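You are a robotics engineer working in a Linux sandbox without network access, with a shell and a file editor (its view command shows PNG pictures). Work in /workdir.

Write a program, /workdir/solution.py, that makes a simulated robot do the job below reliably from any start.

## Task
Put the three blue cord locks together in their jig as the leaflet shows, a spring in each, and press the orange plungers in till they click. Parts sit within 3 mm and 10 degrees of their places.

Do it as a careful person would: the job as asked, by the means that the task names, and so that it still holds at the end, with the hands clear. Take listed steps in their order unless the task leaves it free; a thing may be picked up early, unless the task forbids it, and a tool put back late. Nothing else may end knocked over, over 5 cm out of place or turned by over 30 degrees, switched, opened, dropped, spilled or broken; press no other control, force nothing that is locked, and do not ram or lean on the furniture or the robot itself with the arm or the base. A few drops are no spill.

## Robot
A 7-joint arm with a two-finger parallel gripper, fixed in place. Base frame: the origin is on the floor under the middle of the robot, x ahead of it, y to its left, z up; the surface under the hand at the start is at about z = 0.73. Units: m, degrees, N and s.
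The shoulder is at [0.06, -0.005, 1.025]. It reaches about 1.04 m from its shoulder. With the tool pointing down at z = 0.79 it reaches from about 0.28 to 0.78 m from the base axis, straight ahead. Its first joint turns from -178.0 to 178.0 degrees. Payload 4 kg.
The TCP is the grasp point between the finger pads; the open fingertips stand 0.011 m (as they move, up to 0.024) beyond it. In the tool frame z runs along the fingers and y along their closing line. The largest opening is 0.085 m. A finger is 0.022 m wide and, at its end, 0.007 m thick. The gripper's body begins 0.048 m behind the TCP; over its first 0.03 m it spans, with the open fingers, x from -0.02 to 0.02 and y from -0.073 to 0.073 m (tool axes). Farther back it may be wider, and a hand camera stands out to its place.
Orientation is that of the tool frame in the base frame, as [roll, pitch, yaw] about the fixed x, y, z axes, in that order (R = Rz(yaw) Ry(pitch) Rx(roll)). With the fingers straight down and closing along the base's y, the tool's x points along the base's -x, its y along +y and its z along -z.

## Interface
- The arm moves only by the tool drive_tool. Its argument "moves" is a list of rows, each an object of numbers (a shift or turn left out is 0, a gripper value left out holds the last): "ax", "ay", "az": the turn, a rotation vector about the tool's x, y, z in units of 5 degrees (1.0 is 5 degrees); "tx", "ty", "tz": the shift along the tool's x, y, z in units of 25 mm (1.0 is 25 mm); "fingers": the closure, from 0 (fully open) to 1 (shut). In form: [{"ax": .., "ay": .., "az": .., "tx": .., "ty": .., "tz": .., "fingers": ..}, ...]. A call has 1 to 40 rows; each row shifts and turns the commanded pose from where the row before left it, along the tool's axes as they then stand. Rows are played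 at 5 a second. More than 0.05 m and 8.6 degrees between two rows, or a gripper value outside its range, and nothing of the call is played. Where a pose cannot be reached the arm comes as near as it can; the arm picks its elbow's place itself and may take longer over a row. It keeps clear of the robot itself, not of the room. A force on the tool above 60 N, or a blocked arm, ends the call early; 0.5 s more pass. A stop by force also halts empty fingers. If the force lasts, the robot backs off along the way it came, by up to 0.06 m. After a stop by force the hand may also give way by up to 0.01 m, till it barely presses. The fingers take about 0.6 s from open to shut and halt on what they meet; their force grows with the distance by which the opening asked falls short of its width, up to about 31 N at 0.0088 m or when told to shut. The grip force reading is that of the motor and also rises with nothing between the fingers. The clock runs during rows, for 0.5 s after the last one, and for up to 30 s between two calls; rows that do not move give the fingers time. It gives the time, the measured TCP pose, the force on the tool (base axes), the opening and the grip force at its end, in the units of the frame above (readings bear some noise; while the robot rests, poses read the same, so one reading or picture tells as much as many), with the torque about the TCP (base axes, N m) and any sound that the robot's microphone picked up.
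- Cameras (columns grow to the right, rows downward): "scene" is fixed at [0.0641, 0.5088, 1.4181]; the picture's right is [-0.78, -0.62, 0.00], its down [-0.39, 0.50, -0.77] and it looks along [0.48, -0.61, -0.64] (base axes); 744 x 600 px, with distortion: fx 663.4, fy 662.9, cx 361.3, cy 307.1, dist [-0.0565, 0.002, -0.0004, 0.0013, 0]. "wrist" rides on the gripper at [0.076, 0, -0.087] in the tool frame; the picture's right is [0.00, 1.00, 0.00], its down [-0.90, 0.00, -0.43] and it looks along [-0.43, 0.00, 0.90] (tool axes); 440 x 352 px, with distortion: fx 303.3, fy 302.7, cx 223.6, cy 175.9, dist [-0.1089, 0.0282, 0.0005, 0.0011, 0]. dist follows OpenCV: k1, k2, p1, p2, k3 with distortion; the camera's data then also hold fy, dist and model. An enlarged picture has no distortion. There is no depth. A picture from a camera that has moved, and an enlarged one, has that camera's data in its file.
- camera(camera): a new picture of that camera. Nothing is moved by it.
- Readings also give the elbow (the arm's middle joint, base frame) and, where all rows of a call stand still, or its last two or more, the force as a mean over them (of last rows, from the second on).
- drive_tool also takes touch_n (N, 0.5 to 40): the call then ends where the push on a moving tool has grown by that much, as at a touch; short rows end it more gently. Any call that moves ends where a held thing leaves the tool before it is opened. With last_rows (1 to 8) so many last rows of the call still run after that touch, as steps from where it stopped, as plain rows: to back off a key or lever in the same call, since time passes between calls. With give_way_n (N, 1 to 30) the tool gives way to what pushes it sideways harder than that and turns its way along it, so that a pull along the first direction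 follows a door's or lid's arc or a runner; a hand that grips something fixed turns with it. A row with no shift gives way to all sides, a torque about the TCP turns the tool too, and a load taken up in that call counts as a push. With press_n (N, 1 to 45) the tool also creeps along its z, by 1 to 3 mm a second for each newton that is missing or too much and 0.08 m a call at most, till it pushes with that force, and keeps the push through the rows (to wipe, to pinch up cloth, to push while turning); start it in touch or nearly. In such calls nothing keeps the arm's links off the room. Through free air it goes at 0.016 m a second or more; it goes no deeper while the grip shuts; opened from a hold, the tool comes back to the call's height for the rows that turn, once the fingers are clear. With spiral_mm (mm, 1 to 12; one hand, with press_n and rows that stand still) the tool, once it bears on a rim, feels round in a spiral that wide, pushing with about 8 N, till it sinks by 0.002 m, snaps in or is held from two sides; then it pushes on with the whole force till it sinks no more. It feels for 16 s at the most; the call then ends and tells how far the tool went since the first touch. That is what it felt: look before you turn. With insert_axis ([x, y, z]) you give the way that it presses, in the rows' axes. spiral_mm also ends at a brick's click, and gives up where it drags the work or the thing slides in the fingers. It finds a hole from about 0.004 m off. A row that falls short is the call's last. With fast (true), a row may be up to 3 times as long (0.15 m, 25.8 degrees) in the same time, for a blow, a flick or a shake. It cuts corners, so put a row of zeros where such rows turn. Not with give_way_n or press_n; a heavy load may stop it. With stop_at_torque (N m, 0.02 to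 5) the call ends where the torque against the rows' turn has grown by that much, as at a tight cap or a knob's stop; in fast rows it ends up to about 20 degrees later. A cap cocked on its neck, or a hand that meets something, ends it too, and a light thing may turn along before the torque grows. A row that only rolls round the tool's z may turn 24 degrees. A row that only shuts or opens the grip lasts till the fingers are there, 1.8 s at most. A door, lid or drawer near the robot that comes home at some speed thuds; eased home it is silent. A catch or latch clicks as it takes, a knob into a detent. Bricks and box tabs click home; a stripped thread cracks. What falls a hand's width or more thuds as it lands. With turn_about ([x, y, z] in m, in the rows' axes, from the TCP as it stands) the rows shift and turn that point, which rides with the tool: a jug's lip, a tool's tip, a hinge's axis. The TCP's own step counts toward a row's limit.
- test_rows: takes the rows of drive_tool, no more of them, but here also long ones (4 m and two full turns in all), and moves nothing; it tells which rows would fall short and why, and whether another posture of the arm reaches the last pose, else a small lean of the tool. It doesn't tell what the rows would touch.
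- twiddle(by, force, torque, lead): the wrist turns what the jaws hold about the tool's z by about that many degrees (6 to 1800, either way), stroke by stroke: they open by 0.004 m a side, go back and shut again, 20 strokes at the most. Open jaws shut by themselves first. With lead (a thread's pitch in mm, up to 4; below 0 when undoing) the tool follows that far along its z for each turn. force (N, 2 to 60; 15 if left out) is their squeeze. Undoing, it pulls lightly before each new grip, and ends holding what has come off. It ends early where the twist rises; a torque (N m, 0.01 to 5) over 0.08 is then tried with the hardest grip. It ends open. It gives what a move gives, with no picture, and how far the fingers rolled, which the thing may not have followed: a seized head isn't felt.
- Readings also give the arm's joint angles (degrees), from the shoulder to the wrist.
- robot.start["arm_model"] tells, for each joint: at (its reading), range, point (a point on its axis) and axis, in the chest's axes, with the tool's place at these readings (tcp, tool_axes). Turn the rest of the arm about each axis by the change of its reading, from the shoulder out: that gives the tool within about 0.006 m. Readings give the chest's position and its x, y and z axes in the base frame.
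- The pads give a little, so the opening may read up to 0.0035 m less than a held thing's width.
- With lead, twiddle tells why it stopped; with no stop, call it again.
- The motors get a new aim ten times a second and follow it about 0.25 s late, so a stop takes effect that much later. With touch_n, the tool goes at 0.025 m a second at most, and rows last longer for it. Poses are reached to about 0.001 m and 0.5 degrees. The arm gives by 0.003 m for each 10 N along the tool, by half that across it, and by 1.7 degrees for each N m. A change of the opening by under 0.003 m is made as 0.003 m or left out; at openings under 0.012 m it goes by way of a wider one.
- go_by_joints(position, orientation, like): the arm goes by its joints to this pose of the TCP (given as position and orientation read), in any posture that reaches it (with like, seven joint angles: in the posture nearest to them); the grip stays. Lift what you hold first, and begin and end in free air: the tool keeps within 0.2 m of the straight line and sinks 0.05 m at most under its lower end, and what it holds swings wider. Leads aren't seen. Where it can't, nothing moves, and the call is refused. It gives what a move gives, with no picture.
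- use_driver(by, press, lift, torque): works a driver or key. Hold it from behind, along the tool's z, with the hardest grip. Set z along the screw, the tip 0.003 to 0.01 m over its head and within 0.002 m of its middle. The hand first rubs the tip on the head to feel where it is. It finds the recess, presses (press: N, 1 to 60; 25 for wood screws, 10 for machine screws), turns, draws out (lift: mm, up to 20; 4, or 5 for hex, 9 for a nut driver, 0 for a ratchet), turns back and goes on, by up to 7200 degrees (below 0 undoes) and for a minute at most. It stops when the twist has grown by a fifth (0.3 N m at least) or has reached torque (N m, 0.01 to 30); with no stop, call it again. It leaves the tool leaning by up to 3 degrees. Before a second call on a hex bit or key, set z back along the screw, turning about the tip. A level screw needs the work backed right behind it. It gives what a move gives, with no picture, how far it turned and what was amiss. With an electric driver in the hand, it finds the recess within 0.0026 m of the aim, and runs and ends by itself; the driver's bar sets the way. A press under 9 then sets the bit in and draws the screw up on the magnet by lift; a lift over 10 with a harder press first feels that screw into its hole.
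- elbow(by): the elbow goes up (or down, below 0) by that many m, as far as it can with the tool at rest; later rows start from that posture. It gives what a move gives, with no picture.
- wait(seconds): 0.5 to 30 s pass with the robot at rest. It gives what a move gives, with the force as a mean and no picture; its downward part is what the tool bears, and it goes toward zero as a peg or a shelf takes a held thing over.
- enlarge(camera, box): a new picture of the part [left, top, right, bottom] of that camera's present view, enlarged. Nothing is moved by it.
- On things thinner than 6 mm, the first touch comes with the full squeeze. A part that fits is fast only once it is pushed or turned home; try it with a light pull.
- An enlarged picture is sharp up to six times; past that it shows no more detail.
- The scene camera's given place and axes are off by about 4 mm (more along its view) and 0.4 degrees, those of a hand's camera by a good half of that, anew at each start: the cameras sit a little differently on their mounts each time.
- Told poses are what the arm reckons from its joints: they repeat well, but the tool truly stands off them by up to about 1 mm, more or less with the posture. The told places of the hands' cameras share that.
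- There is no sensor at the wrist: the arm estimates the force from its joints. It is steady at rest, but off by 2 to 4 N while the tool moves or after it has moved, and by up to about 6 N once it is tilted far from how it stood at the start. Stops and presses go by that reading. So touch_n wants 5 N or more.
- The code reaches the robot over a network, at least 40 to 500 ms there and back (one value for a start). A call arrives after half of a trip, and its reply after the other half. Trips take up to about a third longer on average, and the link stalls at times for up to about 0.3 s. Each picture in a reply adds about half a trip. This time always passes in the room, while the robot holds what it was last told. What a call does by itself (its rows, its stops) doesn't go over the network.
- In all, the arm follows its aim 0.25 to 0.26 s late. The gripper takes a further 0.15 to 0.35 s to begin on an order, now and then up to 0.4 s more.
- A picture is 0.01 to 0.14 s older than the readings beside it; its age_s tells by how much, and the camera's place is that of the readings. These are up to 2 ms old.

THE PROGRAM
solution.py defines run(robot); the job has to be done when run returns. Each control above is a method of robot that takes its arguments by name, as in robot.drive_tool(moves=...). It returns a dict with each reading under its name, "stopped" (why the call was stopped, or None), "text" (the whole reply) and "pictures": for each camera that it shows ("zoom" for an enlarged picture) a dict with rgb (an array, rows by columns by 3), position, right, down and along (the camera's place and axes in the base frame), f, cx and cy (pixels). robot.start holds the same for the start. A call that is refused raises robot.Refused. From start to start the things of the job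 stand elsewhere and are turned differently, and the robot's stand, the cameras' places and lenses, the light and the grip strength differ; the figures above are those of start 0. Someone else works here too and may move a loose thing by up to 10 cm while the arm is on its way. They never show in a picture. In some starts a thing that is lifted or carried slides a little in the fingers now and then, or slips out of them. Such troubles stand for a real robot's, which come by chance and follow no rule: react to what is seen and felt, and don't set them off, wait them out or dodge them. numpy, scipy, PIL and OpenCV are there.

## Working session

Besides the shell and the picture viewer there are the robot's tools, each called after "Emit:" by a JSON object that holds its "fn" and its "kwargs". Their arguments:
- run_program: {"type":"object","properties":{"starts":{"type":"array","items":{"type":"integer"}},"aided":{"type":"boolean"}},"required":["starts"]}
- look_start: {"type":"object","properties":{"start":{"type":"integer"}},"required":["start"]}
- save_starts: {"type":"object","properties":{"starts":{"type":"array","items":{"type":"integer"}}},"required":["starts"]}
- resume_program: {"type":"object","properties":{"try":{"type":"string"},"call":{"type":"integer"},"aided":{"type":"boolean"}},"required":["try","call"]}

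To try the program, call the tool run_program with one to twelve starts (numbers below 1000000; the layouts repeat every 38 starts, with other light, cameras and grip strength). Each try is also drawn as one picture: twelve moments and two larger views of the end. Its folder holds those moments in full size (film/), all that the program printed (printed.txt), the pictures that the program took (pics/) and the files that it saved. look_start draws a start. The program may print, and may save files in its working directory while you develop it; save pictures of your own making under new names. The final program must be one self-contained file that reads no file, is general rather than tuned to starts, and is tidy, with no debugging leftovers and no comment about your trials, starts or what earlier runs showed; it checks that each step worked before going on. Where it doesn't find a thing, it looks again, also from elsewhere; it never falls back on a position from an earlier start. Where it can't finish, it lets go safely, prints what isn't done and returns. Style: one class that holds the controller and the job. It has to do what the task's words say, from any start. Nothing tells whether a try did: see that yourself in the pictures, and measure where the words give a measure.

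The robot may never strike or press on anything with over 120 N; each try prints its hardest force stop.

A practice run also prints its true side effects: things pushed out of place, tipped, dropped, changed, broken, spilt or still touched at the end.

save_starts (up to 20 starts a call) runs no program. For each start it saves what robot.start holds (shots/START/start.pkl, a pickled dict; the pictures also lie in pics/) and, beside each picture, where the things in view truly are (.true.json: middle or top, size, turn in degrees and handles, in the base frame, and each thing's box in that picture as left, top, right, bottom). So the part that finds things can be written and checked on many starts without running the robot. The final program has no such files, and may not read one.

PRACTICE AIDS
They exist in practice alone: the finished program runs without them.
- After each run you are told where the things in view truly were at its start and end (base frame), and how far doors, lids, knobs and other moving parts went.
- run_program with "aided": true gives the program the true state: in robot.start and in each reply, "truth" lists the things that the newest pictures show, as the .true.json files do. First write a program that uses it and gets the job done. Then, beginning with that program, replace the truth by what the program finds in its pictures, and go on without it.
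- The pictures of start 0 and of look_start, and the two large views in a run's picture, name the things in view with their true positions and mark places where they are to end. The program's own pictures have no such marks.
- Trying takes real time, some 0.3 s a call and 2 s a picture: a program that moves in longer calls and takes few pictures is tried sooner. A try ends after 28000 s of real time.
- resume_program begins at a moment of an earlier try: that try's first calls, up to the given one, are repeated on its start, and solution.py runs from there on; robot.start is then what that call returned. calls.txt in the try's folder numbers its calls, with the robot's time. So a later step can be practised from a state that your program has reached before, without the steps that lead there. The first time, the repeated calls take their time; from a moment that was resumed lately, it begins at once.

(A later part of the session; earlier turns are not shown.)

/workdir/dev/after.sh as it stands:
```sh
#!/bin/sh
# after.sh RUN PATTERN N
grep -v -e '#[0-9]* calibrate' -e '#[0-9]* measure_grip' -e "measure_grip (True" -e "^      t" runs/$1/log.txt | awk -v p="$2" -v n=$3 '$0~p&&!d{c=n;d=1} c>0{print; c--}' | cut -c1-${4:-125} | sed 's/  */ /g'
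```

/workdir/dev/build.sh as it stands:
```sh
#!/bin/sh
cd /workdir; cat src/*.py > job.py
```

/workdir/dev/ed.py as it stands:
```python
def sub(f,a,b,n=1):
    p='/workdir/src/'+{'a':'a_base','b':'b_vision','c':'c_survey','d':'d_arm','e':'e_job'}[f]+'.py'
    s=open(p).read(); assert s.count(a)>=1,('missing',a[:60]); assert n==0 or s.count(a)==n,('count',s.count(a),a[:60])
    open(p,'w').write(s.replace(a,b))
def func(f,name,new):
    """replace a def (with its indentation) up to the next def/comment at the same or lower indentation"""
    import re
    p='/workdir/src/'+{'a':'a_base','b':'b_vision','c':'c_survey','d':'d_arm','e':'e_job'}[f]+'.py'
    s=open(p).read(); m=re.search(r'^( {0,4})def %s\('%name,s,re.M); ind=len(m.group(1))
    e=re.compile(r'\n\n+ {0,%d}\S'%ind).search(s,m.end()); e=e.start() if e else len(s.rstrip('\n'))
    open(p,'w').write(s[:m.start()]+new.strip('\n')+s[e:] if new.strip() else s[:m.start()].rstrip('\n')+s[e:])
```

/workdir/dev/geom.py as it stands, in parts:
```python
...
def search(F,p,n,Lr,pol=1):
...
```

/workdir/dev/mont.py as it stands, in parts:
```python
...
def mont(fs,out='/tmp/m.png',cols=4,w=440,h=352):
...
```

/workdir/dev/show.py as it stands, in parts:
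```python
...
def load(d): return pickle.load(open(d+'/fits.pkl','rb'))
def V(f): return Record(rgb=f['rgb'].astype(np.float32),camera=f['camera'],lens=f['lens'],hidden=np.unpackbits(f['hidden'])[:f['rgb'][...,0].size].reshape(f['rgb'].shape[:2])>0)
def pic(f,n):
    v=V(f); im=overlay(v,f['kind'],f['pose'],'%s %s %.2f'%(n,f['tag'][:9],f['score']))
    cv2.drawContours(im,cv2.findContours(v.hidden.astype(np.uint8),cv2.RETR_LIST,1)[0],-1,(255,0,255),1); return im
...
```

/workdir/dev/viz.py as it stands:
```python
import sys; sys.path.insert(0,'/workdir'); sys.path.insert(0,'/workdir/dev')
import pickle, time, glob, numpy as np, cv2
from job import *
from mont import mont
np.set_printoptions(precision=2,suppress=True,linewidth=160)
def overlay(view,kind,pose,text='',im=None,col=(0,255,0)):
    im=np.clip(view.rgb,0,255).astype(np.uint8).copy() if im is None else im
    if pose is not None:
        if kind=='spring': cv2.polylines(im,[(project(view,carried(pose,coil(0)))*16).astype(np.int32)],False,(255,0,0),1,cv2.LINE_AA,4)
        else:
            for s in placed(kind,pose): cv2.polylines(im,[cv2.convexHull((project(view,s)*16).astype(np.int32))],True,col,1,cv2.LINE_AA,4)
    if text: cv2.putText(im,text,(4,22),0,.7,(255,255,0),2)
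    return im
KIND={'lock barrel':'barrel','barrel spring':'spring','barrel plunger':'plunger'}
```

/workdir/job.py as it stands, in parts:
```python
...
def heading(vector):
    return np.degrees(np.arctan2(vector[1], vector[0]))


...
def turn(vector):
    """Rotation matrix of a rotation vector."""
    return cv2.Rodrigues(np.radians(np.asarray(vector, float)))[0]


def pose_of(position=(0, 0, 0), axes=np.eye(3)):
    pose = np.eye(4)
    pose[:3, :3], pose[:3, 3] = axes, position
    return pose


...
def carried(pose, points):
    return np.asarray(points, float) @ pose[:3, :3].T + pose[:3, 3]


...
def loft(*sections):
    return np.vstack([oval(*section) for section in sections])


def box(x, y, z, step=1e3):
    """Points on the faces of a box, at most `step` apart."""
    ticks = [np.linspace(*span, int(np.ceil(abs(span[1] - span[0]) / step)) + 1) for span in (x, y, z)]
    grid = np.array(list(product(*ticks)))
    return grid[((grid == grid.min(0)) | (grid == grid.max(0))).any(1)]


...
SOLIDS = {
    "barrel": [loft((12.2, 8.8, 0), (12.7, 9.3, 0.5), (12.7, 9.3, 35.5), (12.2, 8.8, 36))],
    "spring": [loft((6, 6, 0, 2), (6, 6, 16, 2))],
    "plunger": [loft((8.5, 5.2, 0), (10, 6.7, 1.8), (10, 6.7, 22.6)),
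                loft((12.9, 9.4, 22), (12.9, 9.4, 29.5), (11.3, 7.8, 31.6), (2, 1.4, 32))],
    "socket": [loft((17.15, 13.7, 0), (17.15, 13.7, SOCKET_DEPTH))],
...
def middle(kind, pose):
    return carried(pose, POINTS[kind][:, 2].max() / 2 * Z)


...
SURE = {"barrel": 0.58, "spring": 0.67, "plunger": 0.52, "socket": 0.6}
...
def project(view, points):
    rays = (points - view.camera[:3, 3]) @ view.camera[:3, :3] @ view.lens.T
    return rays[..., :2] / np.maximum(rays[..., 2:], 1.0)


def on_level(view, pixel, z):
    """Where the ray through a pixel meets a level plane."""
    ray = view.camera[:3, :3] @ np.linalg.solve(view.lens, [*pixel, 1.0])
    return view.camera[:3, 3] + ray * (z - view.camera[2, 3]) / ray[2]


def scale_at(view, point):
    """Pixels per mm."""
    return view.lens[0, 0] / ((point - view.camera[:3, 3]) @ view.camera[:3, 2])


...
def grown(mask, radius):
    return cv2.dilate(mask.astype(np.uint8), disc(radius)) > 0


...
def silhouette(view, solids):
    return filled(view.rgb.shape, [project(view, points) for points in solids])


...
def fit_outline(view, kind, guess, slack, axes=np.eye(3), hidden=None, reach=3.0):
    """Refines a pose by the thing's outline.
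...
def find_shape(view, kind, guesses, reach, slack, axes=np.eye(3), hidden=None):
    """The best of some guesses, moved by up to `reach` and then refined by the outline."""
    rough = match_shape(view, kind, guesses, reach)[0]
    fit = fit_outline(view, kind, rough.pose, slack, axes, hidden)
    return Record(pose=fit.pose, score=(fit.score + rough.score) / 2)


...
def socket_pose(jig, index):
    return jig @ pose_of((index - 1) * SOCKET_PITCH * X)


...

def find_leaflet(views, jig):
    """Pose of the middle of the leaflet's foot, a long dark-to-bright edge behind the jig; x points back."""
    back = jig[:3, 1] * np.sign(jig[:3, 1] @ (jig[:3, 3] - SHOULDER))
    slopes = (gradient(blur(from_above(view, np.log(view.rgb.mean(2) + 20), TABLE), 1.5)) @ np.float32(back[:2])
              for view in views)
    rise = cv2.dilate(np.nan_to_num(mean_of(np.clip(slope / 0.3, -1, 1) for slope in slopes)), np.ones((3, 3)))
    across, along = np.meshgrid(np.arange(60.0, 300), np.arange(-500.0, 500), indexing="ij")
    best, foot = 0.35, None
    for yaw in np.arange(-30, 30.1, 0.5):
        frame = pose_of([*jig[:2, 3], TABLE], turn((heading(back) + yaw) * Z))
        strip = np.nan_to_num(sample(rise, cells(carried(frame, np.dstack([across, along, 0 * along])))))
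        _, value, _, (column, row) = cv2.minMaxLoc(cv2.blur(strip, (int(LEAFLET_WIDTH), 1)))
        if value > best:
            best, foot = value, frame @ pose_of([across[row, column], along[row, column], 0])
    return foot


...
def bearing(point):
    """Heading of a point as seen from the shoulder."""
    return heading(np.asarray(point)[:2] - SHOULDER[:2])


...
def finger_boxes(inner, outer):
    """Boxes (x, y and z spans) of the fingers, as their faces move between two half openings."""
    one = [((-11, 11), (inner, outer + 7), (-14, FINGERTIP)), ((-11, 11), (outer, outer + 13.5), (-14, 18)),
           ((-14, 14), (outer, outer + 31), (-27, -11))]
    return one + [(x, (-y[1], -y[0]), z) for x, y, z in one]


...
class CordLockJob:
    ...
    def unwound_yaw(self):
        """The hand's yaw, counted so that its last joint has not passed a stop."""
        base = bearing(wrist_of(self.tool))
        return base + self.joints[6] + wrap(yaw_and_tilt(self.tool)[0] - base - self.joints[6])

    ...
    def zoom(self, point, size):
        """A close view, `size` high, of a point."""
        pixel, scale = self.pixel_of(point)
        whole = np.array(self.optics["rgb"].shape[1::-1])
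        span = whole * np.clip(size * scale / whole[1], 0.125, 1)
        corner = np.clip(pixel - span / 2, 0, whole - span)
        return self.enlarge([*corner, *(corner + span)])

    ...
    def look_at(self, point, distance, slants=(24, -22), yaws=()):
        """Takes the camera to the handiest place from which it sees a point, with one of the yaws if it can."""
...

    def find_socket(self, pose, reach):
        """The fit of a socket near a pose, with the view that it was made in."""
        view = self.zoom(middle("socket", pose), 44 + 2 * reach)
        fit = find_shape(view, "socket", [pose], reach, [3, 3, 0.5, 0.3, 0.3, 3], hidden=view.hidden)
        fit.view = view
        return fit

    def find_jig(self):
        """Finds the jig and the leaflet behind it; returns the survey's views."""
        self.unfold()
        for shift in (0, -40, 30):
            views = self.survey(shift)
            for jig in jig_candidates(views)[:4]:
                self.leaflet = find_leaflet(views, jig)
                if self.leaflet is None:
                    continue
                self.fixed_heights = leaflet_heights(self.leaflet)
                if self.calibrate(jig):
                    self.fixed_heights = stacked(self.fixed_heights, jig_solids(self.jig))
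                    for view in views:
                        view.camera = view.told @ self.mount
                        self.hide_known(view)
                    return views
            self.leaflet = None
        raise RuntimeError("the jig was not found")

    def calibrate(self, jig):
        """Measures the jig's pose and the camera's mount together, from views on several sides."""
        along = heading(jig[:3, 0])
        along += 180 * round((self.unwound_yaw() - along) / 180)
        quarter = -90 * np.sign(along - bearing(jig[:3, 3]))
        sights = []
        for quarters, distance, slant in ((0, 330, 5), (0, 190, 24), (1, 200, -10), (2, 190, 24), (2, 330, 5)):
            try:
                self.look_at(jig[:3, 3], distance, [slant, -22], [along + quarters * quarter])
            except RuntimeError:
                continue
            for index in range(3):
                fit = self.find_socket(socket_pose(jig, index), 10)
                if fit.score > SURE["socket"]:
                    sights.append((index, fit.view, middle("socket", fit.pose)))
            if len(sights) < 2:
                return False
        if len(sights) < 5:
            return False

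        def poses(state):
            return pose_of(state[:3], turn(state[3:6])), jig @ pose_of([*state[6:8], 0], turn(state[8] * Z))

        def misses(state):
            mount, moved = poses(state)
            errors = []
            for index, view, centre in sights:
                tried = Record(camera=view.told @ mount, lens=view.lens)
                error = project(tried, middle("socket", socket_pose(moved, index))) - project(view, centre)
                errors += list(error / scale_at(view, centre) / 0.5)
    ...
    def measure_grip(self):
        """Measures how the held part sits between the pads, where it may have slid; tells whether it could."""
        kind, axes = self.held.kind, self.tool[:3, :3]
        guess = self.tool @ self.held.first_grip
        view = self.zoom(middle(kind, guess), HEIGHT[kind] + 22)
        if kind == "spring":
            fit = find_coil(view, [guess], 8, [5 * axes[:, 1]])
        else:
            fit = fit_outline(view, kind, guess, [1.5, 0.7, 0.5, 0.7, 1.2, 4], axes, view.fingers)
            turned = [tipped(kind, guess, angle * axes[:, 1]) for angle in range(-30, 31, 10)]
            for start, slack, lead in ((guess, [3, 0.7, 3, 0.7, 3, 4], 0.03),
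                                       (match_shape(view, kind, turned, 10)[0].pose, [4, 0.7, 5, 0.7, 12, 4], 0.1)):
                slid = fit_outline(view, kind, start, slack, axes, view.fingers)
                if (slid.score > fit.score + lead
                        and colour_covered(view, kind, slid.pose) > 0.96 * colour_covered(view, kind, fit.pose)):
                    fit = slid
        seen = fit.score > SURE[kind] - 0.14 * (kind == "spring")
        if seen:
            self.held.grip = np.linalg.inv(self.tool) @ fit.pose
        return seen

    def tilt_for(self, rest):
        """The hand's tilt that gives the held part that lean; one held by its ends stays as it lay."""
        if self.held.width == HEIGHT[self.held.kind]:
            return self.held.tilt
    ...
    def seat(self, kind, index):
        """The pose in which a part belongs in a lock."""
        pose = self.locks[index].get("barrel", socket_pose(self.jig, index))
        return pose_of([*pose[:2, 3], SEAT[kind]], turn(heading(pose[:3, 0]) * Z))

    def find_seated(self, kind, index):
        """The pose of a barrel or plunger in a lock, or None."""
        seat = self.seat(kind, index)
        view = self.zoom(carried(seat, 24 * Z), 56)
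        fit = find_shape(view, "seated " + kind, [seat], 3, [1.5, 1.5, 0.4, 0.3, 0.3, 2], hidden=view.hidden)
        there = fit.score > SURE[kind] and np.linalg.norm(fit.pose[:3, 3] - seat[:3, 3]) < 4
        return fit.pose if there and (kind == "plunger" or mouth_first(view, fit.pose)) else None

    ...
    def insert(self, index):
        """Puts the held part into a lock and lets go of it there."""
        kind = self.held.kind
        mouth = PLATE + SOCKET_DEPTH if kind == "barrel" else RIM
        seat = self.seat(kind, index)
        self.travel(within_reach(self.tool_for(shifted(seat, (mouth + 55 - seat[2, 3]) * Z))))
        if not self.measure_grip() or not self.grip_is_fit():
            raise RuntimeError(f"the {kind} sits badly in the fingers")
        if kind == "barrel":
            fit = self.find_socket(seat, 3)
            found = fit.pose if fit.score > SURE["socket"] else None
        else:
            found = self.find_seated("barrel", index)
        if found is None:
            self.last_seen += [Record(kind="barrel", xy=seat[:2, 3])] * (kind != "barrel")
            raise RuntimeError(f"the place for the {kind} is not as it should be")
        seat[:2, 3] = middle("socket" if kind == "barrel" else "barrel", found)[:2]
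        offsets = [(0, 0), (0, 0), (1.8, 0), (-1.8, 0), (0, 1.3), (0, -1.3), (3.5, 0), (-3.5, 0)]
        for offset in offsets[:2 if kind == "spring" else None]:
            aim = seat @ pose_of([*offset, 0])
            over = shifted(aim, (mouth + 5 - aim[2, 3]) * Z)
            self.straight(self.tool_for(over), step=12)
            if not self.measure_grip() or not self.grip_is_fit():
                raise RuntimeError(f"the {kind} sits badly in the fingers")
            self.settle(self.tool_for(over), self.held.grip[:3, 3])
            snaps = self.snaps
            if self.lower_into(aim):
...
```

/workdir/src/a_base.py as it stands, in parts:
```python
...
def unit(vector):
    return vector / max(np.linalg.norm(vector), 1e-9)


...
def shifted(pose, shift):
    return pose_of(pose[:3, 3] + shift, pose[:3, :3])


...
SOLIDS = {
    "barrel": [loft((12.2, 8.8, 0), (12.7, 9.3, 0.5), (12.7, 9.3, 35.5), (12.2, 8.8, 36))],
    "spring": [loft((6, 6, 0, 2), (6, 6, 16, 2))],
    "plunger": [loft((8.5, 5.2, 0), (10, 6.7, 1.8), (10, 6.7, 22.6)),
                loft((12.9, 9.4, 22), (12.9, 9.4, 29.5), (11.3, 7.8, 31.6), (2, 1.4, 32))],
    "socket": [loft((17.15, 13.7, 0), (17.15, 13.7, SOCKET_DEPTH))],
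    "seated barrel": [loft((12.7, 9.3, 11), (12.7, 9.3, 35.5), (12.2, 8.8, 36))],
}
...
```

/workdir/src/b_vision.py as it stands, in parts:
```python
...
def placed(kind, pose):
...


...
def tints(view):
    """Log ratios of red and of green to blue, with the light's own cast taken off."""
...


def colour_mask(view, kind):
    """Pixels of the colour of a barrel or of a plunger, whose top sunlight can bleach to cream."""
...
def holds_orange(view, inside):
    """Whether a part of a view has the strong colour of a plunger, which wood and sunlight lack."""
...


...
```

View /tmp/m.png

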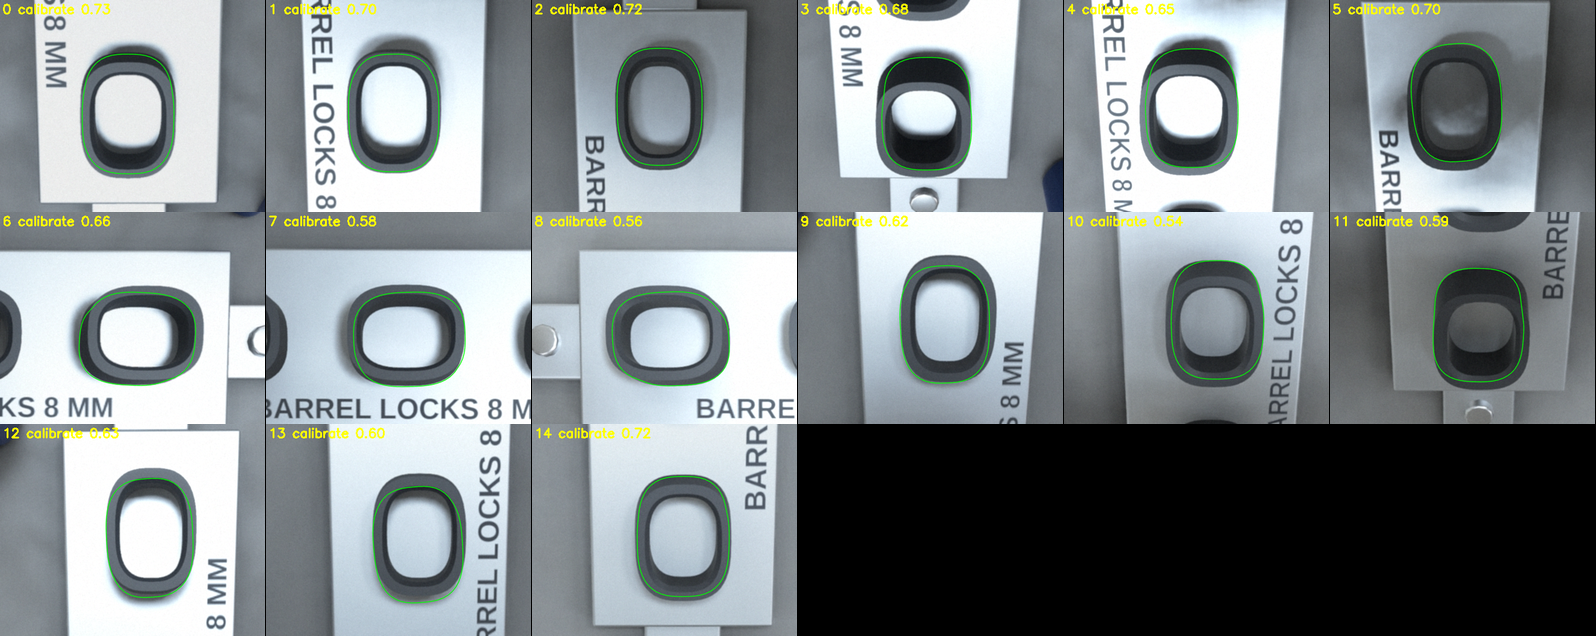

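```bash
cd /workdir && cat dev/show.py | head -30 && python3 - <<'E'
import sys,re; sys.path.insert(0,'dev')
from ed import *
sub('c','''def find_leaflet(views, jig):
''','''def find_socket(view, pose, reach):
    """The middle of a socket near a pose, or None. Its distance is left free, as the camera's place may be off."""
    fit = find_shape(view, "socket", [pose], reach, [3, 3, 6, 0.3, 0.3, 3], hidden=view.hidden)
    centre = on_level(view, project(view, middle("socket", fit.pose)), middle("socket", pose)[2])
    return centre if fit.score > SURE["socket"] else None


def socket_sights(views, jig, mount, reach):
    """(index, view, middle) for each of some (index, view) that shows its socket, with the camera so mounted."""
    sights = []
    for index, view in views:
        view.camera = view.told @ mount
        sights.append((index, view, find_socket(view, socket_pose(jig, index), reach)))
    return [sight for sight in sights if sight[2] is not None]


def fit_mount(sights, jig):
    """The camera's mount and the jig's pose that best agree with sights of the sockets."""
    def poses(state):
        return pose_of(state[:3], turn(state[3:6])), jig @ pose_of([*state[6:8], 0], turn(state[8] * Z))

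    def misses(state):
        mount, moved = poses(state)
        errors = []
        for index, view, centre in sights:
            tried = Record(camera=view.told @ mount, lens=view.lens)
            error = project(tried, middle("socket", socket_pose(moved, index))) - project(view, centre)
            errors += list(error / scale_at(view, centre) / 0.5)
        return np.r_[errors, state[:3] / [1.5, 1.5, 3], state[3:6] / 0.2]

    return poses(least_squares(misses, np.zeros(9), loss="soft_l1").x)


def find_leaflet(views, jig):
''')
func('e','find_socket','')
func('e','calibrate','''    def calibrate(self, jig):
        """Measures the jig's pose and the camera's mount together, from views on several sides."""
        along = heading(jig[:3, 0])
        along += 180 * round((self.unwound_yaw() - along) / 180)
        quarter = -90 * np.sign(along - bearing(jig[:3, 3]))
        views, mount = [], self.mount
        for quarters, distance, slant in ((0, 330, 5), (0, 190, 24), (1, 200, -10), (2, 190, 24), (2, 330, 5)):
            try:
                self.look_at(jig[:3, 3], distance, [slant, -22], [along + quarters * quarter])
            except RuntimeError:
                continue
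            views += [(index, self.zoom(middle("socket", socket_pose(jig, index)), 64)) for index in range(3)]
            if len(views) == 3 and len(socket_sights(views, jig, mount, 10)) < 2:
                return False
        for reach in (10, 3):
            sights = socket_sights(views, jig, mount, reach)
            if len(sights) < 5:
                return False
            mount, jig = fit_mount(sights, jig)
        self.mount, self.jig = mount, jig
        return True
''')
sub('e','''        if kind == "barrel":
            fit = self.find_socket(seat, 3)
            found = fit.pose if fit.score > SURE["socket"] else None
        else:
            found = self.find_seated("barrel", index)
        if found is None:
            self.last_seen += [Record(kind="barrel", xy=seat[:2, 3])] * (kind != "barrel")
            raise RuntimeError(f"the place for the {kind} is not as it should be")
        seat[:2, 3] = middle("socket" if kind == "barrel" else "barrel", found)[:2]
''','''        if kind == "barrel":
            centre = find_socket(self.zoom(middle("socket", seat), 50), seat, 3)
        elif (barrel := self.find_seated("barrel", index)) is not None:
            centre = middle("barrel", barrel)
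        else:
            centre = None
            self.last_seen.append(Record(kind="barrel", xy=seat[:2, 3]))
        if centre is None:
            raise RuntimeError(f"the place for the {kind} is not as it should be")
        seat[:2, 3] = centre[:2]
''')
E
dev/build.sh; grep -n -B4 -A2 "def find_jig" job.py
cat > dev/t18.py <<'E'
"""calibration, offline"""
import sys,glob,re
sys.path.insert(0,'/workdir');sys.path.insert(0,'/workdir/dev')
from show import *
cv2.setNumThreads(1); np.set_printoptions(precision=1,suppress=True)
def one(r):
    D=load(r); F=[f for f in D['fits'] if f['tag']=='calibrate'][-15:]; jig=F[1]['args'][1][0]; views=[]
    for i,f in enumerate(F): v=V(f); v.told=v.camera.copy(); views.append((i%3,v))
    mount=np.eye(4); out=[]
    for reach in (10,3,3):
        S=socket_sights(views,jig,mount,reach); mount,jig=fit_mount(S,jig); out.append((len(S),round(float(mount[2,3]),1)))
    res=[np.linalg.norm(c-middle('socket',socket_pose(jig,i))) for i,v,c in S]
    m=re.search(r'calibrate \(True.*array\((\[.*?\])\), (\[.*?\])',open(r+'/log.txt').read())
    old=pose_of(eval(m[1]),turn(eval(m[2]))); d=[]
    G=[f for f in D['fits'] if f['tag']=='measure_grip' and f['kind']=='plunger' and f['fn']=='fit_outline' and f['args'][2][2]==0.5 and f['args'][1][2,2]>.99][:4]
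    for f in G:
        v=V(f); v.camera=v.camera@np.linalg.inv(old)@mount; g=f['args'][1]; ax=f['args'][3]
        fingers=grown(silhouette(v,[carried(f['tool'],box(*s)) for s in finger_boxes(9.4,9.4)]),2)
        d.append((np.linalg.inv(f['tool'])@fit_outline(v,'plunger',g,[4,.7,5,.7,3,4],ax,fingers).pose-np.linalg.inv(f['tool'])@g)[:3,3])
    return r[5:].ljust(12),out,'old z',old[2,3],jig[:2,3],'res %.2f'%np.sqrt(np.mean(np.square(res))),np.median(d,0) if d else ''
from multiprocessing import Pool
for x in Pool(2).imap(one,sorted(glob.glob('runs/02[46]_*'))+sorted(glob.glob('runs/020_*'))): print(*x)
E
timeout 550 python3 dev/t18.py
```

```text
from viz import *
def load(d): return pickle.load(open(d+'/fits.pkl','rb'))
def V(f): return Record(rgb=f['rgb'].astype(np.float32),camera=f['camera'],lens=f['lens'],hidden=np.unpackbits(f['hidden'])[:f['rgb'][...,0].size].reshape(f['rgb'].shape[:2])>0)
def pic(f,n):
    v=V(f); im=overlay(v,f['kind'],f['pose'],'%s %s %.2f'%(n,f['tag'][:9],f['score']))
    cv2.drawContours(im,cv2.findContours(v.hidden.astype(np.uint8),cv2.RETR_LIST,1)[0],-1,(255,0,255),1); return im
if __name__=='__main__':
    D=load(sys.argv[1]); ims=[]
    for a in sys.argv[2:]:
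        if a[0]=='w':
            for f in D['wides'][int(a[1:])]:
                im=f['rgb'].copy(); cv2.drawContours(im,cv2.findContours(V(f).hidden.astype(np.uint8),cv2.RETR_LIST,1)[0],-1,(255,0,255),1); ims.append(im)
        elif a[0].isdigit():
            r=[int(x) for x in a.split('-')]
            ims+=[pic(D['fits'][n],n) for n in range(r[0],min(r[-1]+1,len(D['fits'])))]
        else: ims+=[pic(f,n) for n,f in enumerate(D['fits']) if f['tag']==a]
    c=min(len(ims),4) if len(ims)<=8 else 6 if len(ims)<=24 else 8; w=min(440,1600//c); mont(ims,cols=c,w=w,h=w*4//5)
1031-            self.travel(pose_of(camera - axes @ self.told_camera[:3, 3], axes))
1032-            views += [self.wide_view((left, 0, left + 275, 220)) for left in (0, 165)]
1033-        return views
1034-
1035:    def find_jig(self):
1036-        """Finds the jig and the leaflet behind it; returns the survey's views."""
1037-        self.unfold()
024_start1   [(15, 6.3), (15, 6.4), (15, 6.4)] old z 4.8 [658.9  29.9] res 0.31 [ 0.7 -0.5 -2.1]
024_start10  [(15, 2.3), (15, 2.3), (15, 2.3)] old z 2.5 [658.1 -20. ] res 0.25 [ 4.6  0.2 -2. ]
024_start13  [(15, -2.2), (15, -2.2), (15, -2.2)] old z -2.0 [608.7 130.8] res 0.32 [ 0.5  0.4 -2.5]
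024_start24  [(15, -1.5), (15, -1.5), (15, -1.5)] old z -1.3 [658.5  79.7] res 0.30 [ 1.3  0.4 -1.6]
024_start27  [(15, -0.9), (15, -0.9), (15, -0.9)] old z -0.7 [558.1 -21.2] res 0.26 [ 0.7  0.4 -1.9]
024_start31  [(15, -4.8), (15, -4.8), (15, -4.8)] old z -4.6 [707.5  79.7] res 0.24 [ 2.1  0.  -2.1]
024_start36  [(15, -2.0), (15, -2.0), (15, -2.0)] old z -1.9 [707.8 -69.2] res 0.54 [ 1.8 -0.9 -2.8]
024_start5   [(15, 1.7), (15, 1.7), (15, 1.7)] old z 1.7 [658.2 -20.6] res 0.28 [ 0.8  0.2 -1.8]
026_start1   [(15, 6.4), (15, 6.4), (15, 6.4)] old z 3.9 [658.9  29.8] res 0.31 [ 1.8 -0.8 -2.9]
026_start11  [(15, -0.2), (15, -0.2), (15, -0.2)] old z 0.0 [608.   79.7] res 0.29 [ 1.  -0.1 -1.5]
026_start12  [(15, 1.4), (15, 1.4), (15, 1.4)] old z 1.5 [607.5 -19.5] res 0.30 [ 1.5  0.4 -2.6]
026_start18  [(15, 0.7), (15, 0.7), (15, 0.7)] old z 0.7 [607.7  29.7] res 0.45 [ 0.9  0.2 -2.6]
026_start2   [(15, -0.2), (15, -0.2), (15, -0.2)] old z -0.1 [608.8 131.5] res 0.48 [ 0.7  0.1 -2. ]
026_start21  [(15, -0.9), (15, -0.8), (15, -0.8)] old z -0.6 [707.7  29.4] res 0.22 [ 1.   0.5 -2.2]
026_start25  [(15, -2.8), (15, -2.8), (15, -2.8)] old z -2.5 [658.3  79.4] res 0.30 [ 0.3  1.1 -2.3]
026_start29  [(15, -6.9), (15, -6.9), (15, -6.9)] old z -6.7 [608.4  29.6] res 0.32 [ 0.9  0.1 -1.6]
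026_start32  [(15, 0.9), (15, 0.9), (15, 0.9)] old z 0.9 [758.2 -20. ] res 0.27 [ 1.4 -0.3 -2.7]
026_start33  [(15, -1.0), (15, -1.0), (15, -1.0)] old z -0.8 [708.1  79.3] res 0.29 [ 1.5  0.6 -2.3]
026_start37  [(15, -3.4), (15, -3.4), (15, -3.4)] old z -3.2 [707.2 -19.2] res 0.46 [ 1.3 -0.3 -2. ]
026_start6   [(15, -2.2), (15, -2.2), (15, -2.2)] old z -2.0 [758.8  29.4] res 0.41 [ 1.3  0.6 -2.1]
020_start18  [(15, 0.9), (15, 0.9), (15, 0.9)] old z 0.9 [607.7  29.7] res 0.35 [ 0.9  0.  -2. ]
020_start40  [(15, -2.5), (15, -2.5), (15, -2.5)] old z -2.3 [607.4 130. ] res 0.25 [ 1.2 -0.4 -1.7]
020_start41  [(15, -3.2), (15, -3.2), (15, -3.2)] old z -3.0 [657.8  79.9] res 0.26 [ 0.7  0.  -2.7]
020_start42  [(15, -0.6), (15, -0.6), (15, -0.6)] old z -0.4 [608.4 -18.3] res 0.22 [ 1.  -0.1 -2.3]
020_start43  [(15, -0.0), (15, -0.0), (15, -0.0)] old z 0.1 [658.3 -19.6] res 0.34 [ 1.3 -0.6 -2.6]
020_start45  [(15, -0.4), (15, -0.4), (15, -0.4)] old z -0.1 [657.3 -19.2] res 0.36 [ 1.7 -0.4 -2.8]
020_start46  [(15, -3.1), (15, -3.1), (15, -3.1)] old z -2.8 [657.8 130.3] res 0.23 [ 1.2  0.1 -1.4]
020_start47  [(15, -0.1), (15, -0.1), (15, -0.1)] old z 0.1 [707.3  30.7] res 0.30 [ 1.5 -0.1 -2.1]
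020_start48  [(15, -0.9), (15, -0.9), (15, -0.9)] old z -0.8 [657.2 -20.5] res 0.33 [ 1.3  0.1 -2.3]
020_start49  [(15, -1.9), (15, -1.9), (15, -1.9)] old z -1.6 [608.   80.6] res 0.26 [ 0.8 -0.4 -2. ]
020_start50  [(15, -0.6), (15, -0.5), (15, -0.5)] old z -0.3 [607.7 -21.1] res 0.21 [ 1.3  0.6 -2.5]
020_start56  [(15, 1.0), (15, 1.0), (15, 1.0)] old z 1.2 [608.3  30.5] res 0.26 [ 1.1  0.1 -2.1]
```

```bash
cd /workdir && python3 - <<'E'
import json,glob
seen={}
for f in glob.glob('shots/*/pics/*.true.json'):
    d=json.load(open(f)); d=d if isinstance(d,list) else d.get('things',d)
    for t in d:
        if t['name'] in('lock barrel','barrel plunger','barrel spring'): seen.setdefault(t['name'],set()).add(tuple(t['size']))
print(seen)
E
cat > dev/t19.py <<'E'
"""depth bias of held parts against model size"""
import sys,glob,re
sys.path.insert(0,'/workdir');sys.path.insert(0,'/workdir/dev')
from show import *
import job
cv2.setNumThreads(1); np.set_printoptions(precision=2,suppress=True)
G={'barrel':[],'plunger':[]}
for r in sorted(glob.glob('runs/020_*')+glob.glob('runs/022_*')):
    D=load(r)
    for k in G: G[k]+=[f for f in D['fits'] if f['tag']=='measure_grip' and f['kind']==k and f['fn']=='fit_outline' and f['args'][2][2]==0.5 and f['args'][1][2,2]>.99][:4:2]
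def test(k,solids):
    job.SOLIDS[k]=solids; d=[];s=[];s0=[]
    for f in G[k]:
        v=V(f); g=f['args'][1]; ax=f['args'][3]
        fingers=grown(silhouette(v,[carried(f['tool'],box(*s)) for s in finger_boxes(9.4,9.4)]),2)
        fit=fit_outline(v,k,g,[4,.7,5,.7,3,4],ax,fingers); d.append(ax.T@(fit.pose-g)[:3,3]); s.append(fit.score); s0.append(fit_outline(v,k,g,[1.5,.7,.5,.7,1.2,4],ax,fingers).score)
    return np.median(d,0),np.percentile(np.array(d)[:,2],[10,90]),'%.3f %.3f'%(np.median(s),np.median(s0))
for e in (0,.1,.2,.3):
    print('barrel',e,*test('barrel',[loft((12.2+e, 8.8+e, 0), (12.7+e, 9.3+e, 0.5), (12.7+e, 9.3+e, 35.5), (12.2+e, 8.8+e, 36))]))
    print('plunger',e,*test('plunger',[loft((8.5+e, 5.2+e, 0), (10+e, 6.7+e, 1.8), (10+e, 6.7+e, 22.6)),loft((12.9+e, 9.4+e, 22), (12.9+e, 9.4+e, 29.5), (11.3+e, 7.8+e, 31.6), (2, 1.4, 32))]))
for a,b in ((.2,0),(.3,0),(.3,.1)):
    print('plunger head',a,b,*test('plunger',[loft((8.5, 5.2, 0), (10, 6.7, 1.8), (10, 6.7, 22.6)),loft((12.9+a, 9.4+b, 22), (12.9+a, 9.4+b, 29.5), (11.3+a, 7.8+b, 31.6), (2, 1.4, 32))]))
E
python3 dev/t19.py
```

```text
{'lock barrel': {(0.026, 0.019, 0.036)}, 'barrel spring': {(0.012, 0.012, 0.016)}, 'barrel plunger': {(0.026, 0.019, 0.032)}}
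barrel 0 [ 0.51  0.11 -1.62] [-2.37 -1.1 ] 0.966 0.957
plunger 0 [ 1.17 -0.04 -1.85] [-2.64 -1.21] 0.878 0.837
barrel 0.1 [ 0.14  0.12 -0.94] [-1.66 -0.47] 0.972 0.964
plunger 0.1 [ 0.87 -0.04 -1.26] [-2.18 -0.77] 0.879 0.849
barrel 0.2 [-0.19  0.13 -0.28] [-1.    0.17] 0.973 0.973
plunger 0.2 [ 0.58 -0.04 -0.8 ] [-1.73 -0.3 ] 0.873 0.855
barrel 0.3 [-0.53  0.14  0.34] [-0.35  0.72] 0.974 0.972
plunger 0.3 [ 0.24 -0.04 -0.33] [-1.2   0.26] 0.863 0.849
plunger head 0.2 0 [ 0.79 -0.04 -1.03] [-1.77 -0.39] 0.878 0.863
plunger head 0.3 0 [ 0.6  -0.04 -0.65] [-1.35  0.02] 0.878 0.868
plunger head 0.3 0.1 [ 0.54 -0.06 -0.47] [-1.17  0.15] 0.882 0.870
```

```bash
cd /workdir && python3 - <<'E'
import sys,re; sys.path.insert(0,'dev')
from ed import *
sub('a','loft((12.2, 8.8, 0), (12.7, 9.3, 0.5), (12.7, 9.3, 35.5), (12.2, 8.8, 36))','loft((12.4, 9, 0), (12.9, 9.5, 0.5), (12.9, 9.5, 35.5), (12.4, 9, 36))')
sub('a','loft((12.7, 9.3, 11), (12.7, 9.3, 35.5), (12.2, 8.8, 36))','loft((12.9, 9.5, 11), (12.9, 9.5, 35.5), (12.4, 9, 36))')
sub('a','loft((12.9, 9.4, 22), (12.9, 9.4, 29.5), (11.3, 7.8, 31.6), (2, 1.4, 32))','loft((13.15, 9.5, 22), (13.15, 9.5, 29.5), (11.55, 7.9, 31.6), (2, 1.4, 32))')
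sub('e','''        if seen:
            self.held.grip = np.linalg.inv(self.tool) @ fit.pose
        return seen
''','''        if seen:
            # A picture tells distance only roughly, and a part doesn't slide up into the hand by itself.
            sight = unit(middle(kind, fit.pose) - view.camera[:3, 3])
            risen = (middle(kind, guess) - middle(kind, fit.pose)) @ axes[:, 2]
            self.held.grip = np.linalg.inv(self.tool) @ shifted(fit.pose, np.clip(1.2 * risen, 0, 5) * sight)
        return seen
''')
E
dev/build.sh; dev/after.sh 026_start18 "pick plunger" 75 135 | grep -v -e wide -e "plan_grasp"
```

```text
t792 pick plunger[ 588.9 -152.3 746. ]
 #144 pick plunger 0.79 [ 589. -152.5 730. ] ax[0.0, -0.0, 1.0] h51
 #145 pick plunger 0.81 [ 588.8 -152.3 730.1] ax[-0.0, 0.0, 1.0] h51
t819 insert 0
 #149 insert seated barrel 0.76 [607.8 -26. 738.1] ax[-0.0, -0.0, 1.0] h90
 lower_into (True, 'foot-seat', array([0.7, 0.7, 3.5]), 'F', array([-0.3, 0.1, 2.4]))
t840 check_lock plunger 0
 #153 check_lock seated plunger 0.91 [608.1 -26.3 757.6] ax[0.0, 0.0, 1.0] h89
t841 pick plunger[ 497.9 -125.2 746. ]
 #154 pick plunger 0.76 [ 497.9 -124.9 730. ] ax[-0.0, 0.0, 1.0] h139
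 #155 pick plunger 0.00 [ 497.5 -125.4 730. ] ax[0.0, -0.0, 1.0] h139
 #156 pick plunger 0.00 [ 497.3 -125.4 730. ] ax[-0.0, -0.0, 1.0] h139
 !! pick RuntimeError('a plunger is not where it was') [ 499.5 -126.5 831.8] [-27.4, 36.2, -17.0, 101.6, 14.8, 44.0, -41.4]
t858 recover
t858 search_near plunger[ 497.9 -124.8]
t863 check_spot plunger[ 304. -190.]
 #157 check_spot plunger 0.00 [ 301.6 -183.3 730. ] ax[0.0, 0.0, 1.0] h94
t867 check_spot plunger[ 316. -234.]
 #158 check_spot plunger 0.00 [ 312.1 -219.5 730. ] ax[0.0, 0.0, 1.0] h95
t870 check_spot plunger[ 492. -117.]
 #159 check_spot plunger 0.00 [ 497.5 -125. 730.1] ax[-0.0, 0.0, 1.0] h136
t874 pick plunger[ 485.1 -203.3 746. ]
t878 check_spot plunger[ 499. -137.]
 #160 check_spot plunger 0.81 [ 497.6 -124.5 730.1] ax[0.0, 0.0, 1.0] h137
 #161 pick plunger 0.77 [ 484.5 -202.5 730. ] ax[-0.0, 0.0, 1.0] h131
 #162 pick plunger 0.00 [ 484. -202.7 730.1] ax[0.0, -0.0, 1.0] h131
 #163 pick plunger 0.00 [ 484.4 -202.6 730.1] ax[-0.0, 0.0, 1.0] h130
 !! pick RuntimeError('a plunger is not where it was') [ 485.3 -204.3 832.2] [-33.0, 36.7, -11.0, 99.0, 9.6, 44.5, -33.2]
t885 recover
t885 search_near plunger[ 484.4 -202.5]
t889 check_spot plunger[ 290. -251.]
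 #164 check_spot plunger 0.00 [ 288. -239.2 730. ] ax[-0.0, -0.0, 1.0] h89
t894 check_spot plunger[ 303. -284.]
 #165 check_spot plunger 0.00 [ 273.9 -294.9 739.7] ax[0.87, 0.47, 0.14] h28
t896 pick plunger[ 497.7 -124.4 746.1]
 #166 pick plunger 0.82 [ 497.9 -124.9 730.1] ax[-0.0, 0.0, 1.0] h136
 #167 pick plunger 0.00 [ 497.6 -124.8 730.1] ax[-0.0, 0.0, 1.0] h135
 #168 pick plunger 0.00 [ 497.5 -124.8 730.1] ax[-0.0, 0.0, 1.0] h135
 !! pick RuntimeError('a plunger is not where it was') [ 499.2 -126.7 832.2] [-23.7, 35.5, -11.3, 101.6, 9.9, 43.6, -35.8]
t908 recover
t908 search_near plunger[ 497.8 -124.9]
t912 check_spot plunger[ 289. -197.]
 #169 check_spot plunger 0.00 [ 292.8 -190.6 730. ] ax[-0.0, -0.0, 1.0] h94
t917 check_spot plunger[ 494. -117.]
 #170 check_spot plunger 0.82 [ 497.9 -125.3 730.1] ax[-0.0, -0.0, 1.0] h137
t921 check_spot plunger[ 492. -196.]
 #171 check_spot plunger 0.00 [ 484.5 -203. 730.1] ax[-0.0, 0.0, 1.0] h130
t924 check_spot plunger[ 217. -172.]
 #172 check_spot plunger 0.00 [ 215.7 -183.4 730. ] ax[-0.0, -0.0, 1.0] h136
t929 look_again plunger
t929 check_lock plunger 1
 #173 check_lock seated plunger 0.17 [604.2 29.8 757.5] ax[-0.0, -0.0, 1.0] h93
t937 check_lock plunger 2
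 #174 check_lock seated plunger 0.17 [610.6 85.5 757.5] ax[0.0, -0.0, 1.0] h89
t940 survey -40
t971 check_spot plunger[317. -48.]
 #175 check_spot plunger 0.00 [330.3 -48.4 731.3] ax[-0.16, -0.09, 0.98] h91
t979 check_spot plunger[298. -31.]
 #176 check_spot plunger 0.00 [315. -30.2 730. ] ax[0.0, 0.0, 1.0] h51
t985 scan_jig
t985 check_spot plunger[344. -94.]
 #177 check_spot plunger 0.00 [361.3 -95.5 730. ] ax[-0.0, -0.0, 1.0] h138
t988 check_spot plunger[ 491. -119.]
```

```bash
cd /workdir && python3 dev/show.py runs/026_start18 154 155 156 162 157 169 172 177; python3 - <<'E'
import sys
sys.path.insert(0,'/workdir');sys.path.insert(0,'/workdir/dev')
from show import *
D=load('runs/026_start18')
for n in (154,155,156,159,162,163,157,169,172,177):
    f=D['fits'][n]; v=V(f); ins=silhouette(v,placed('plunger',f['pose'])); r,g=tints(v)
    fit=find_shape(v,'plunger',[f['pose']],3,[3,3,.3,.3,.3,15],hidden=v.hidden)
    print(n,'%.2f'%fit.score,np.round(np.percentile(r[ins],[50,97]),2),np.median(v.rgb[ins],0),np.median(v.rgb[~ins&~v.hidden],0),round(colour_mask(v,'plunger')[ins].mean(),2))
E
```

```text
154 0.77 [0.02 0.74] [255. 254. 196.] [254. 230. 200.] 0.21
155 0.69 [0.01 0.3 ] [255. 255. 197.] [253. 230. 199.] 0.16
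156 0.71 [0.01 0.31] [255. 255. 196.] [253. 229. 198.] 0.17
159 0.68 [0.02 0.31] [255. 254. 196.] [246. 223. 193.] 0.2
162 0.74 [-0.02  0.35] [255. 255. 203.] [254. 230. 199.] 0.12
163 0.72 [0.06 0.43] [255. 248. 187.] [236. 213. 184.] 0.27
157 0.23 [-0.01  0.07] [93. 88. 81.] [93. 81. 74.] 0.0
169 0.22 [-0.01  0.08] [99. 94. 86.] [99. 87. 80.] 0.0
172 0.07 [0.04 0.06] [84. 76. 68.] [86. 78. 71.] 0.0
177 0.14 [0.14 0.23] [100.  75.  68.] [99. 86. 81.] 0.0
```

View /tmp/m.png

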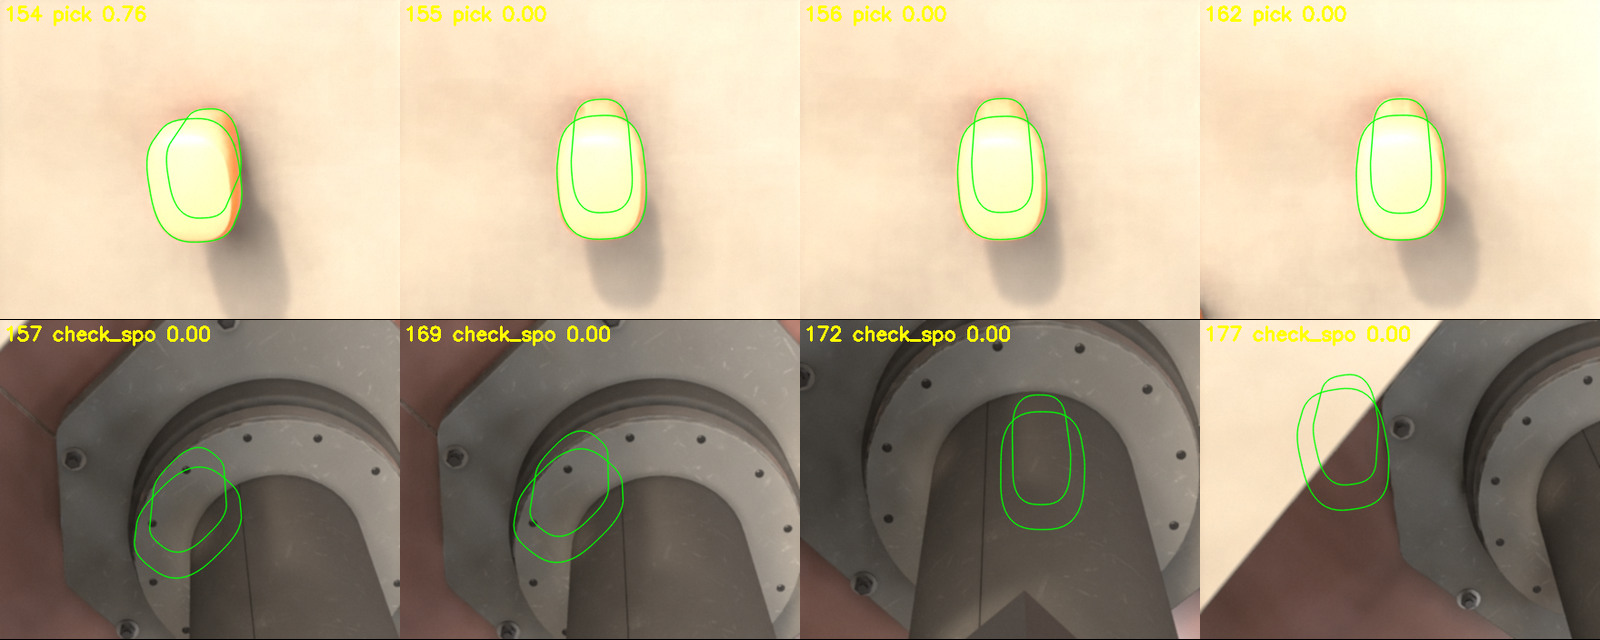

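```bash
cd /workdir && cat > dev/t20.py <<'E'
"""plunger fits without strong orange"""
import sys,glob,re
sys.path.insert(0,'/workdir');sys.path.insert(0,'/workdir/dev')
from show import *
cv2.setNumThreads(1)
def one(r):
    out=[]
    try: D=load(r)
    except Exception: return out
    for n,f in enumerate(D['fits']):
        if f['fn']!='find_resting' or f['kind']!='plunger': continue
        v=V(f); ins=silhouette(v,placed('plunger',f['pose']))
        if not ins.any() or holds_orange(v,ins): continue
        s=find_shape(v,'plunger',[f['pose']],3,[3,3,.3,.3,.3,15],hidden=v.hidden).score
        if s>.42:
            ring=grown(ins,25)&~grown(ins,6); f=dict(f,score=s)
            out.append((s,r[5:],n,np.median(v.rgb[ins],0),np.median(v.rgb[ring],0),pic(f,n)))
    return out
from multiprocessing import Pool
R=sorted(sum(Pool(2).map(one,sorted(glob.glob('runs/01[2-9]_*')+glob.glob('runs/02*_*'))),[]),key=lambda x:-x[0])
pickle.dump(R,open('/tmp/noorange.pkl','wb'))
print(len(R))
for x in R: print('%.2f'%x[0],x[1],x[2],x[3].astype(int),x[4].astype(int))
mont([x[-1] for x in R[:48]],cols=8,w=200,h=160)
E
timeout 570 python3 dev/t20.py | head -70
```

```text
44
0.91 024_start36 21 [255 246 179] [213 204 195]
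0.90 024_start36 189 [255 238 178] [189 181 174]
0.90 026_start18 193 [255 228 168] [205 178 154]
0.88 013_start36 127 [255 234 175] [190 182 175]
0.88 014_start36 89 [245 224 168] [179 172 165]
0.88 013_start36 118 [249 228 171] [185 177 170]
0.88 013_start36 88 [255 237 178] [191 184 176]
0.88 013_start36 91 [255 239 179] [193 185 178]
0.88 013_start36 124 [246 226 170] [181 174 167]
0.88 013_start36 121 [255 239 179] [192 185 177]
0.88 013_start36 115 [249 229 172] [184 177 170]
0.88 013_start36 103 [255 236 177] [190 183 175]
0.87 013_start36 109 [255 241 181] [194 187 179]
0.87 013_start36 100 [255 237 178] [191 183 176]
0.87 016_start18 229 [255 234 173] [212 185 160]
0.87 013_start36 106 [255 246 185] [198 190 183]
0.85 013_start36 112 [243 223 167] [179 172 165]
0.84 026_start18 170 [255 248 185] [222 194 167]
0.83 013_start36 97 [243 222 166] [179 172 165]
0.78 013_start36 94 [231 211 158] [170 164 157]
0.78 026_start18 212 [255 240 181] [217 188 160]
0.77 020_start18 111 [255 241 182] [218 189 161]
0.76 020_start18 100 [255 250 185] [225 196 170]
0.76 026_start18 192 [255 249 185] [224 196 169]
0.75 016_start18 228 [255 255 198] [246 213 182]
0.75 026_start18 178 [255 249 186] [225 195 168]
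0.74 020_start18 110 [255 244 185] [221 191 163]
0.74 026_start18 162 [255 255 203] [243 209 179]
0.74 026_start18 203 [255 248 188] [224 194 166]
0.73 015_start18 122 [255 251 186] [228 199 171]
0.73 026_start18 171 [255 251 189] [226 196 168]
0.72 026_start18 163 [255 248 187] [224 193 165]
0.72 026_start18 204 [255 251 189] [226 196 168]
0.72 026_start18 168 [255 252 186] [226 197 170]
0.72 026_start18 211 [255 255 205] [247 213 183]
0.72 026_start18 167 [255 253 188] [228 199 171]
0.72 026_start18 179 [255 254 196] [233 202 173]
0.71 026_start18 156 [255 255 196] [238 207 179]
0.69 026_start18 155 [255 255 197] [239 208 180]
0.68 026_start18 159 [255 254 196] [234 204 176]
0.67 015_start18 121 [255 255 208] [253 221 191]
0.47 015_start18 165 [240 159 104] [188 136  92]
0.46 015_start18 131 [240 164 112] [210 150 102]
0.44 015_start18 146 [236 160 110] [206 148 100]
```

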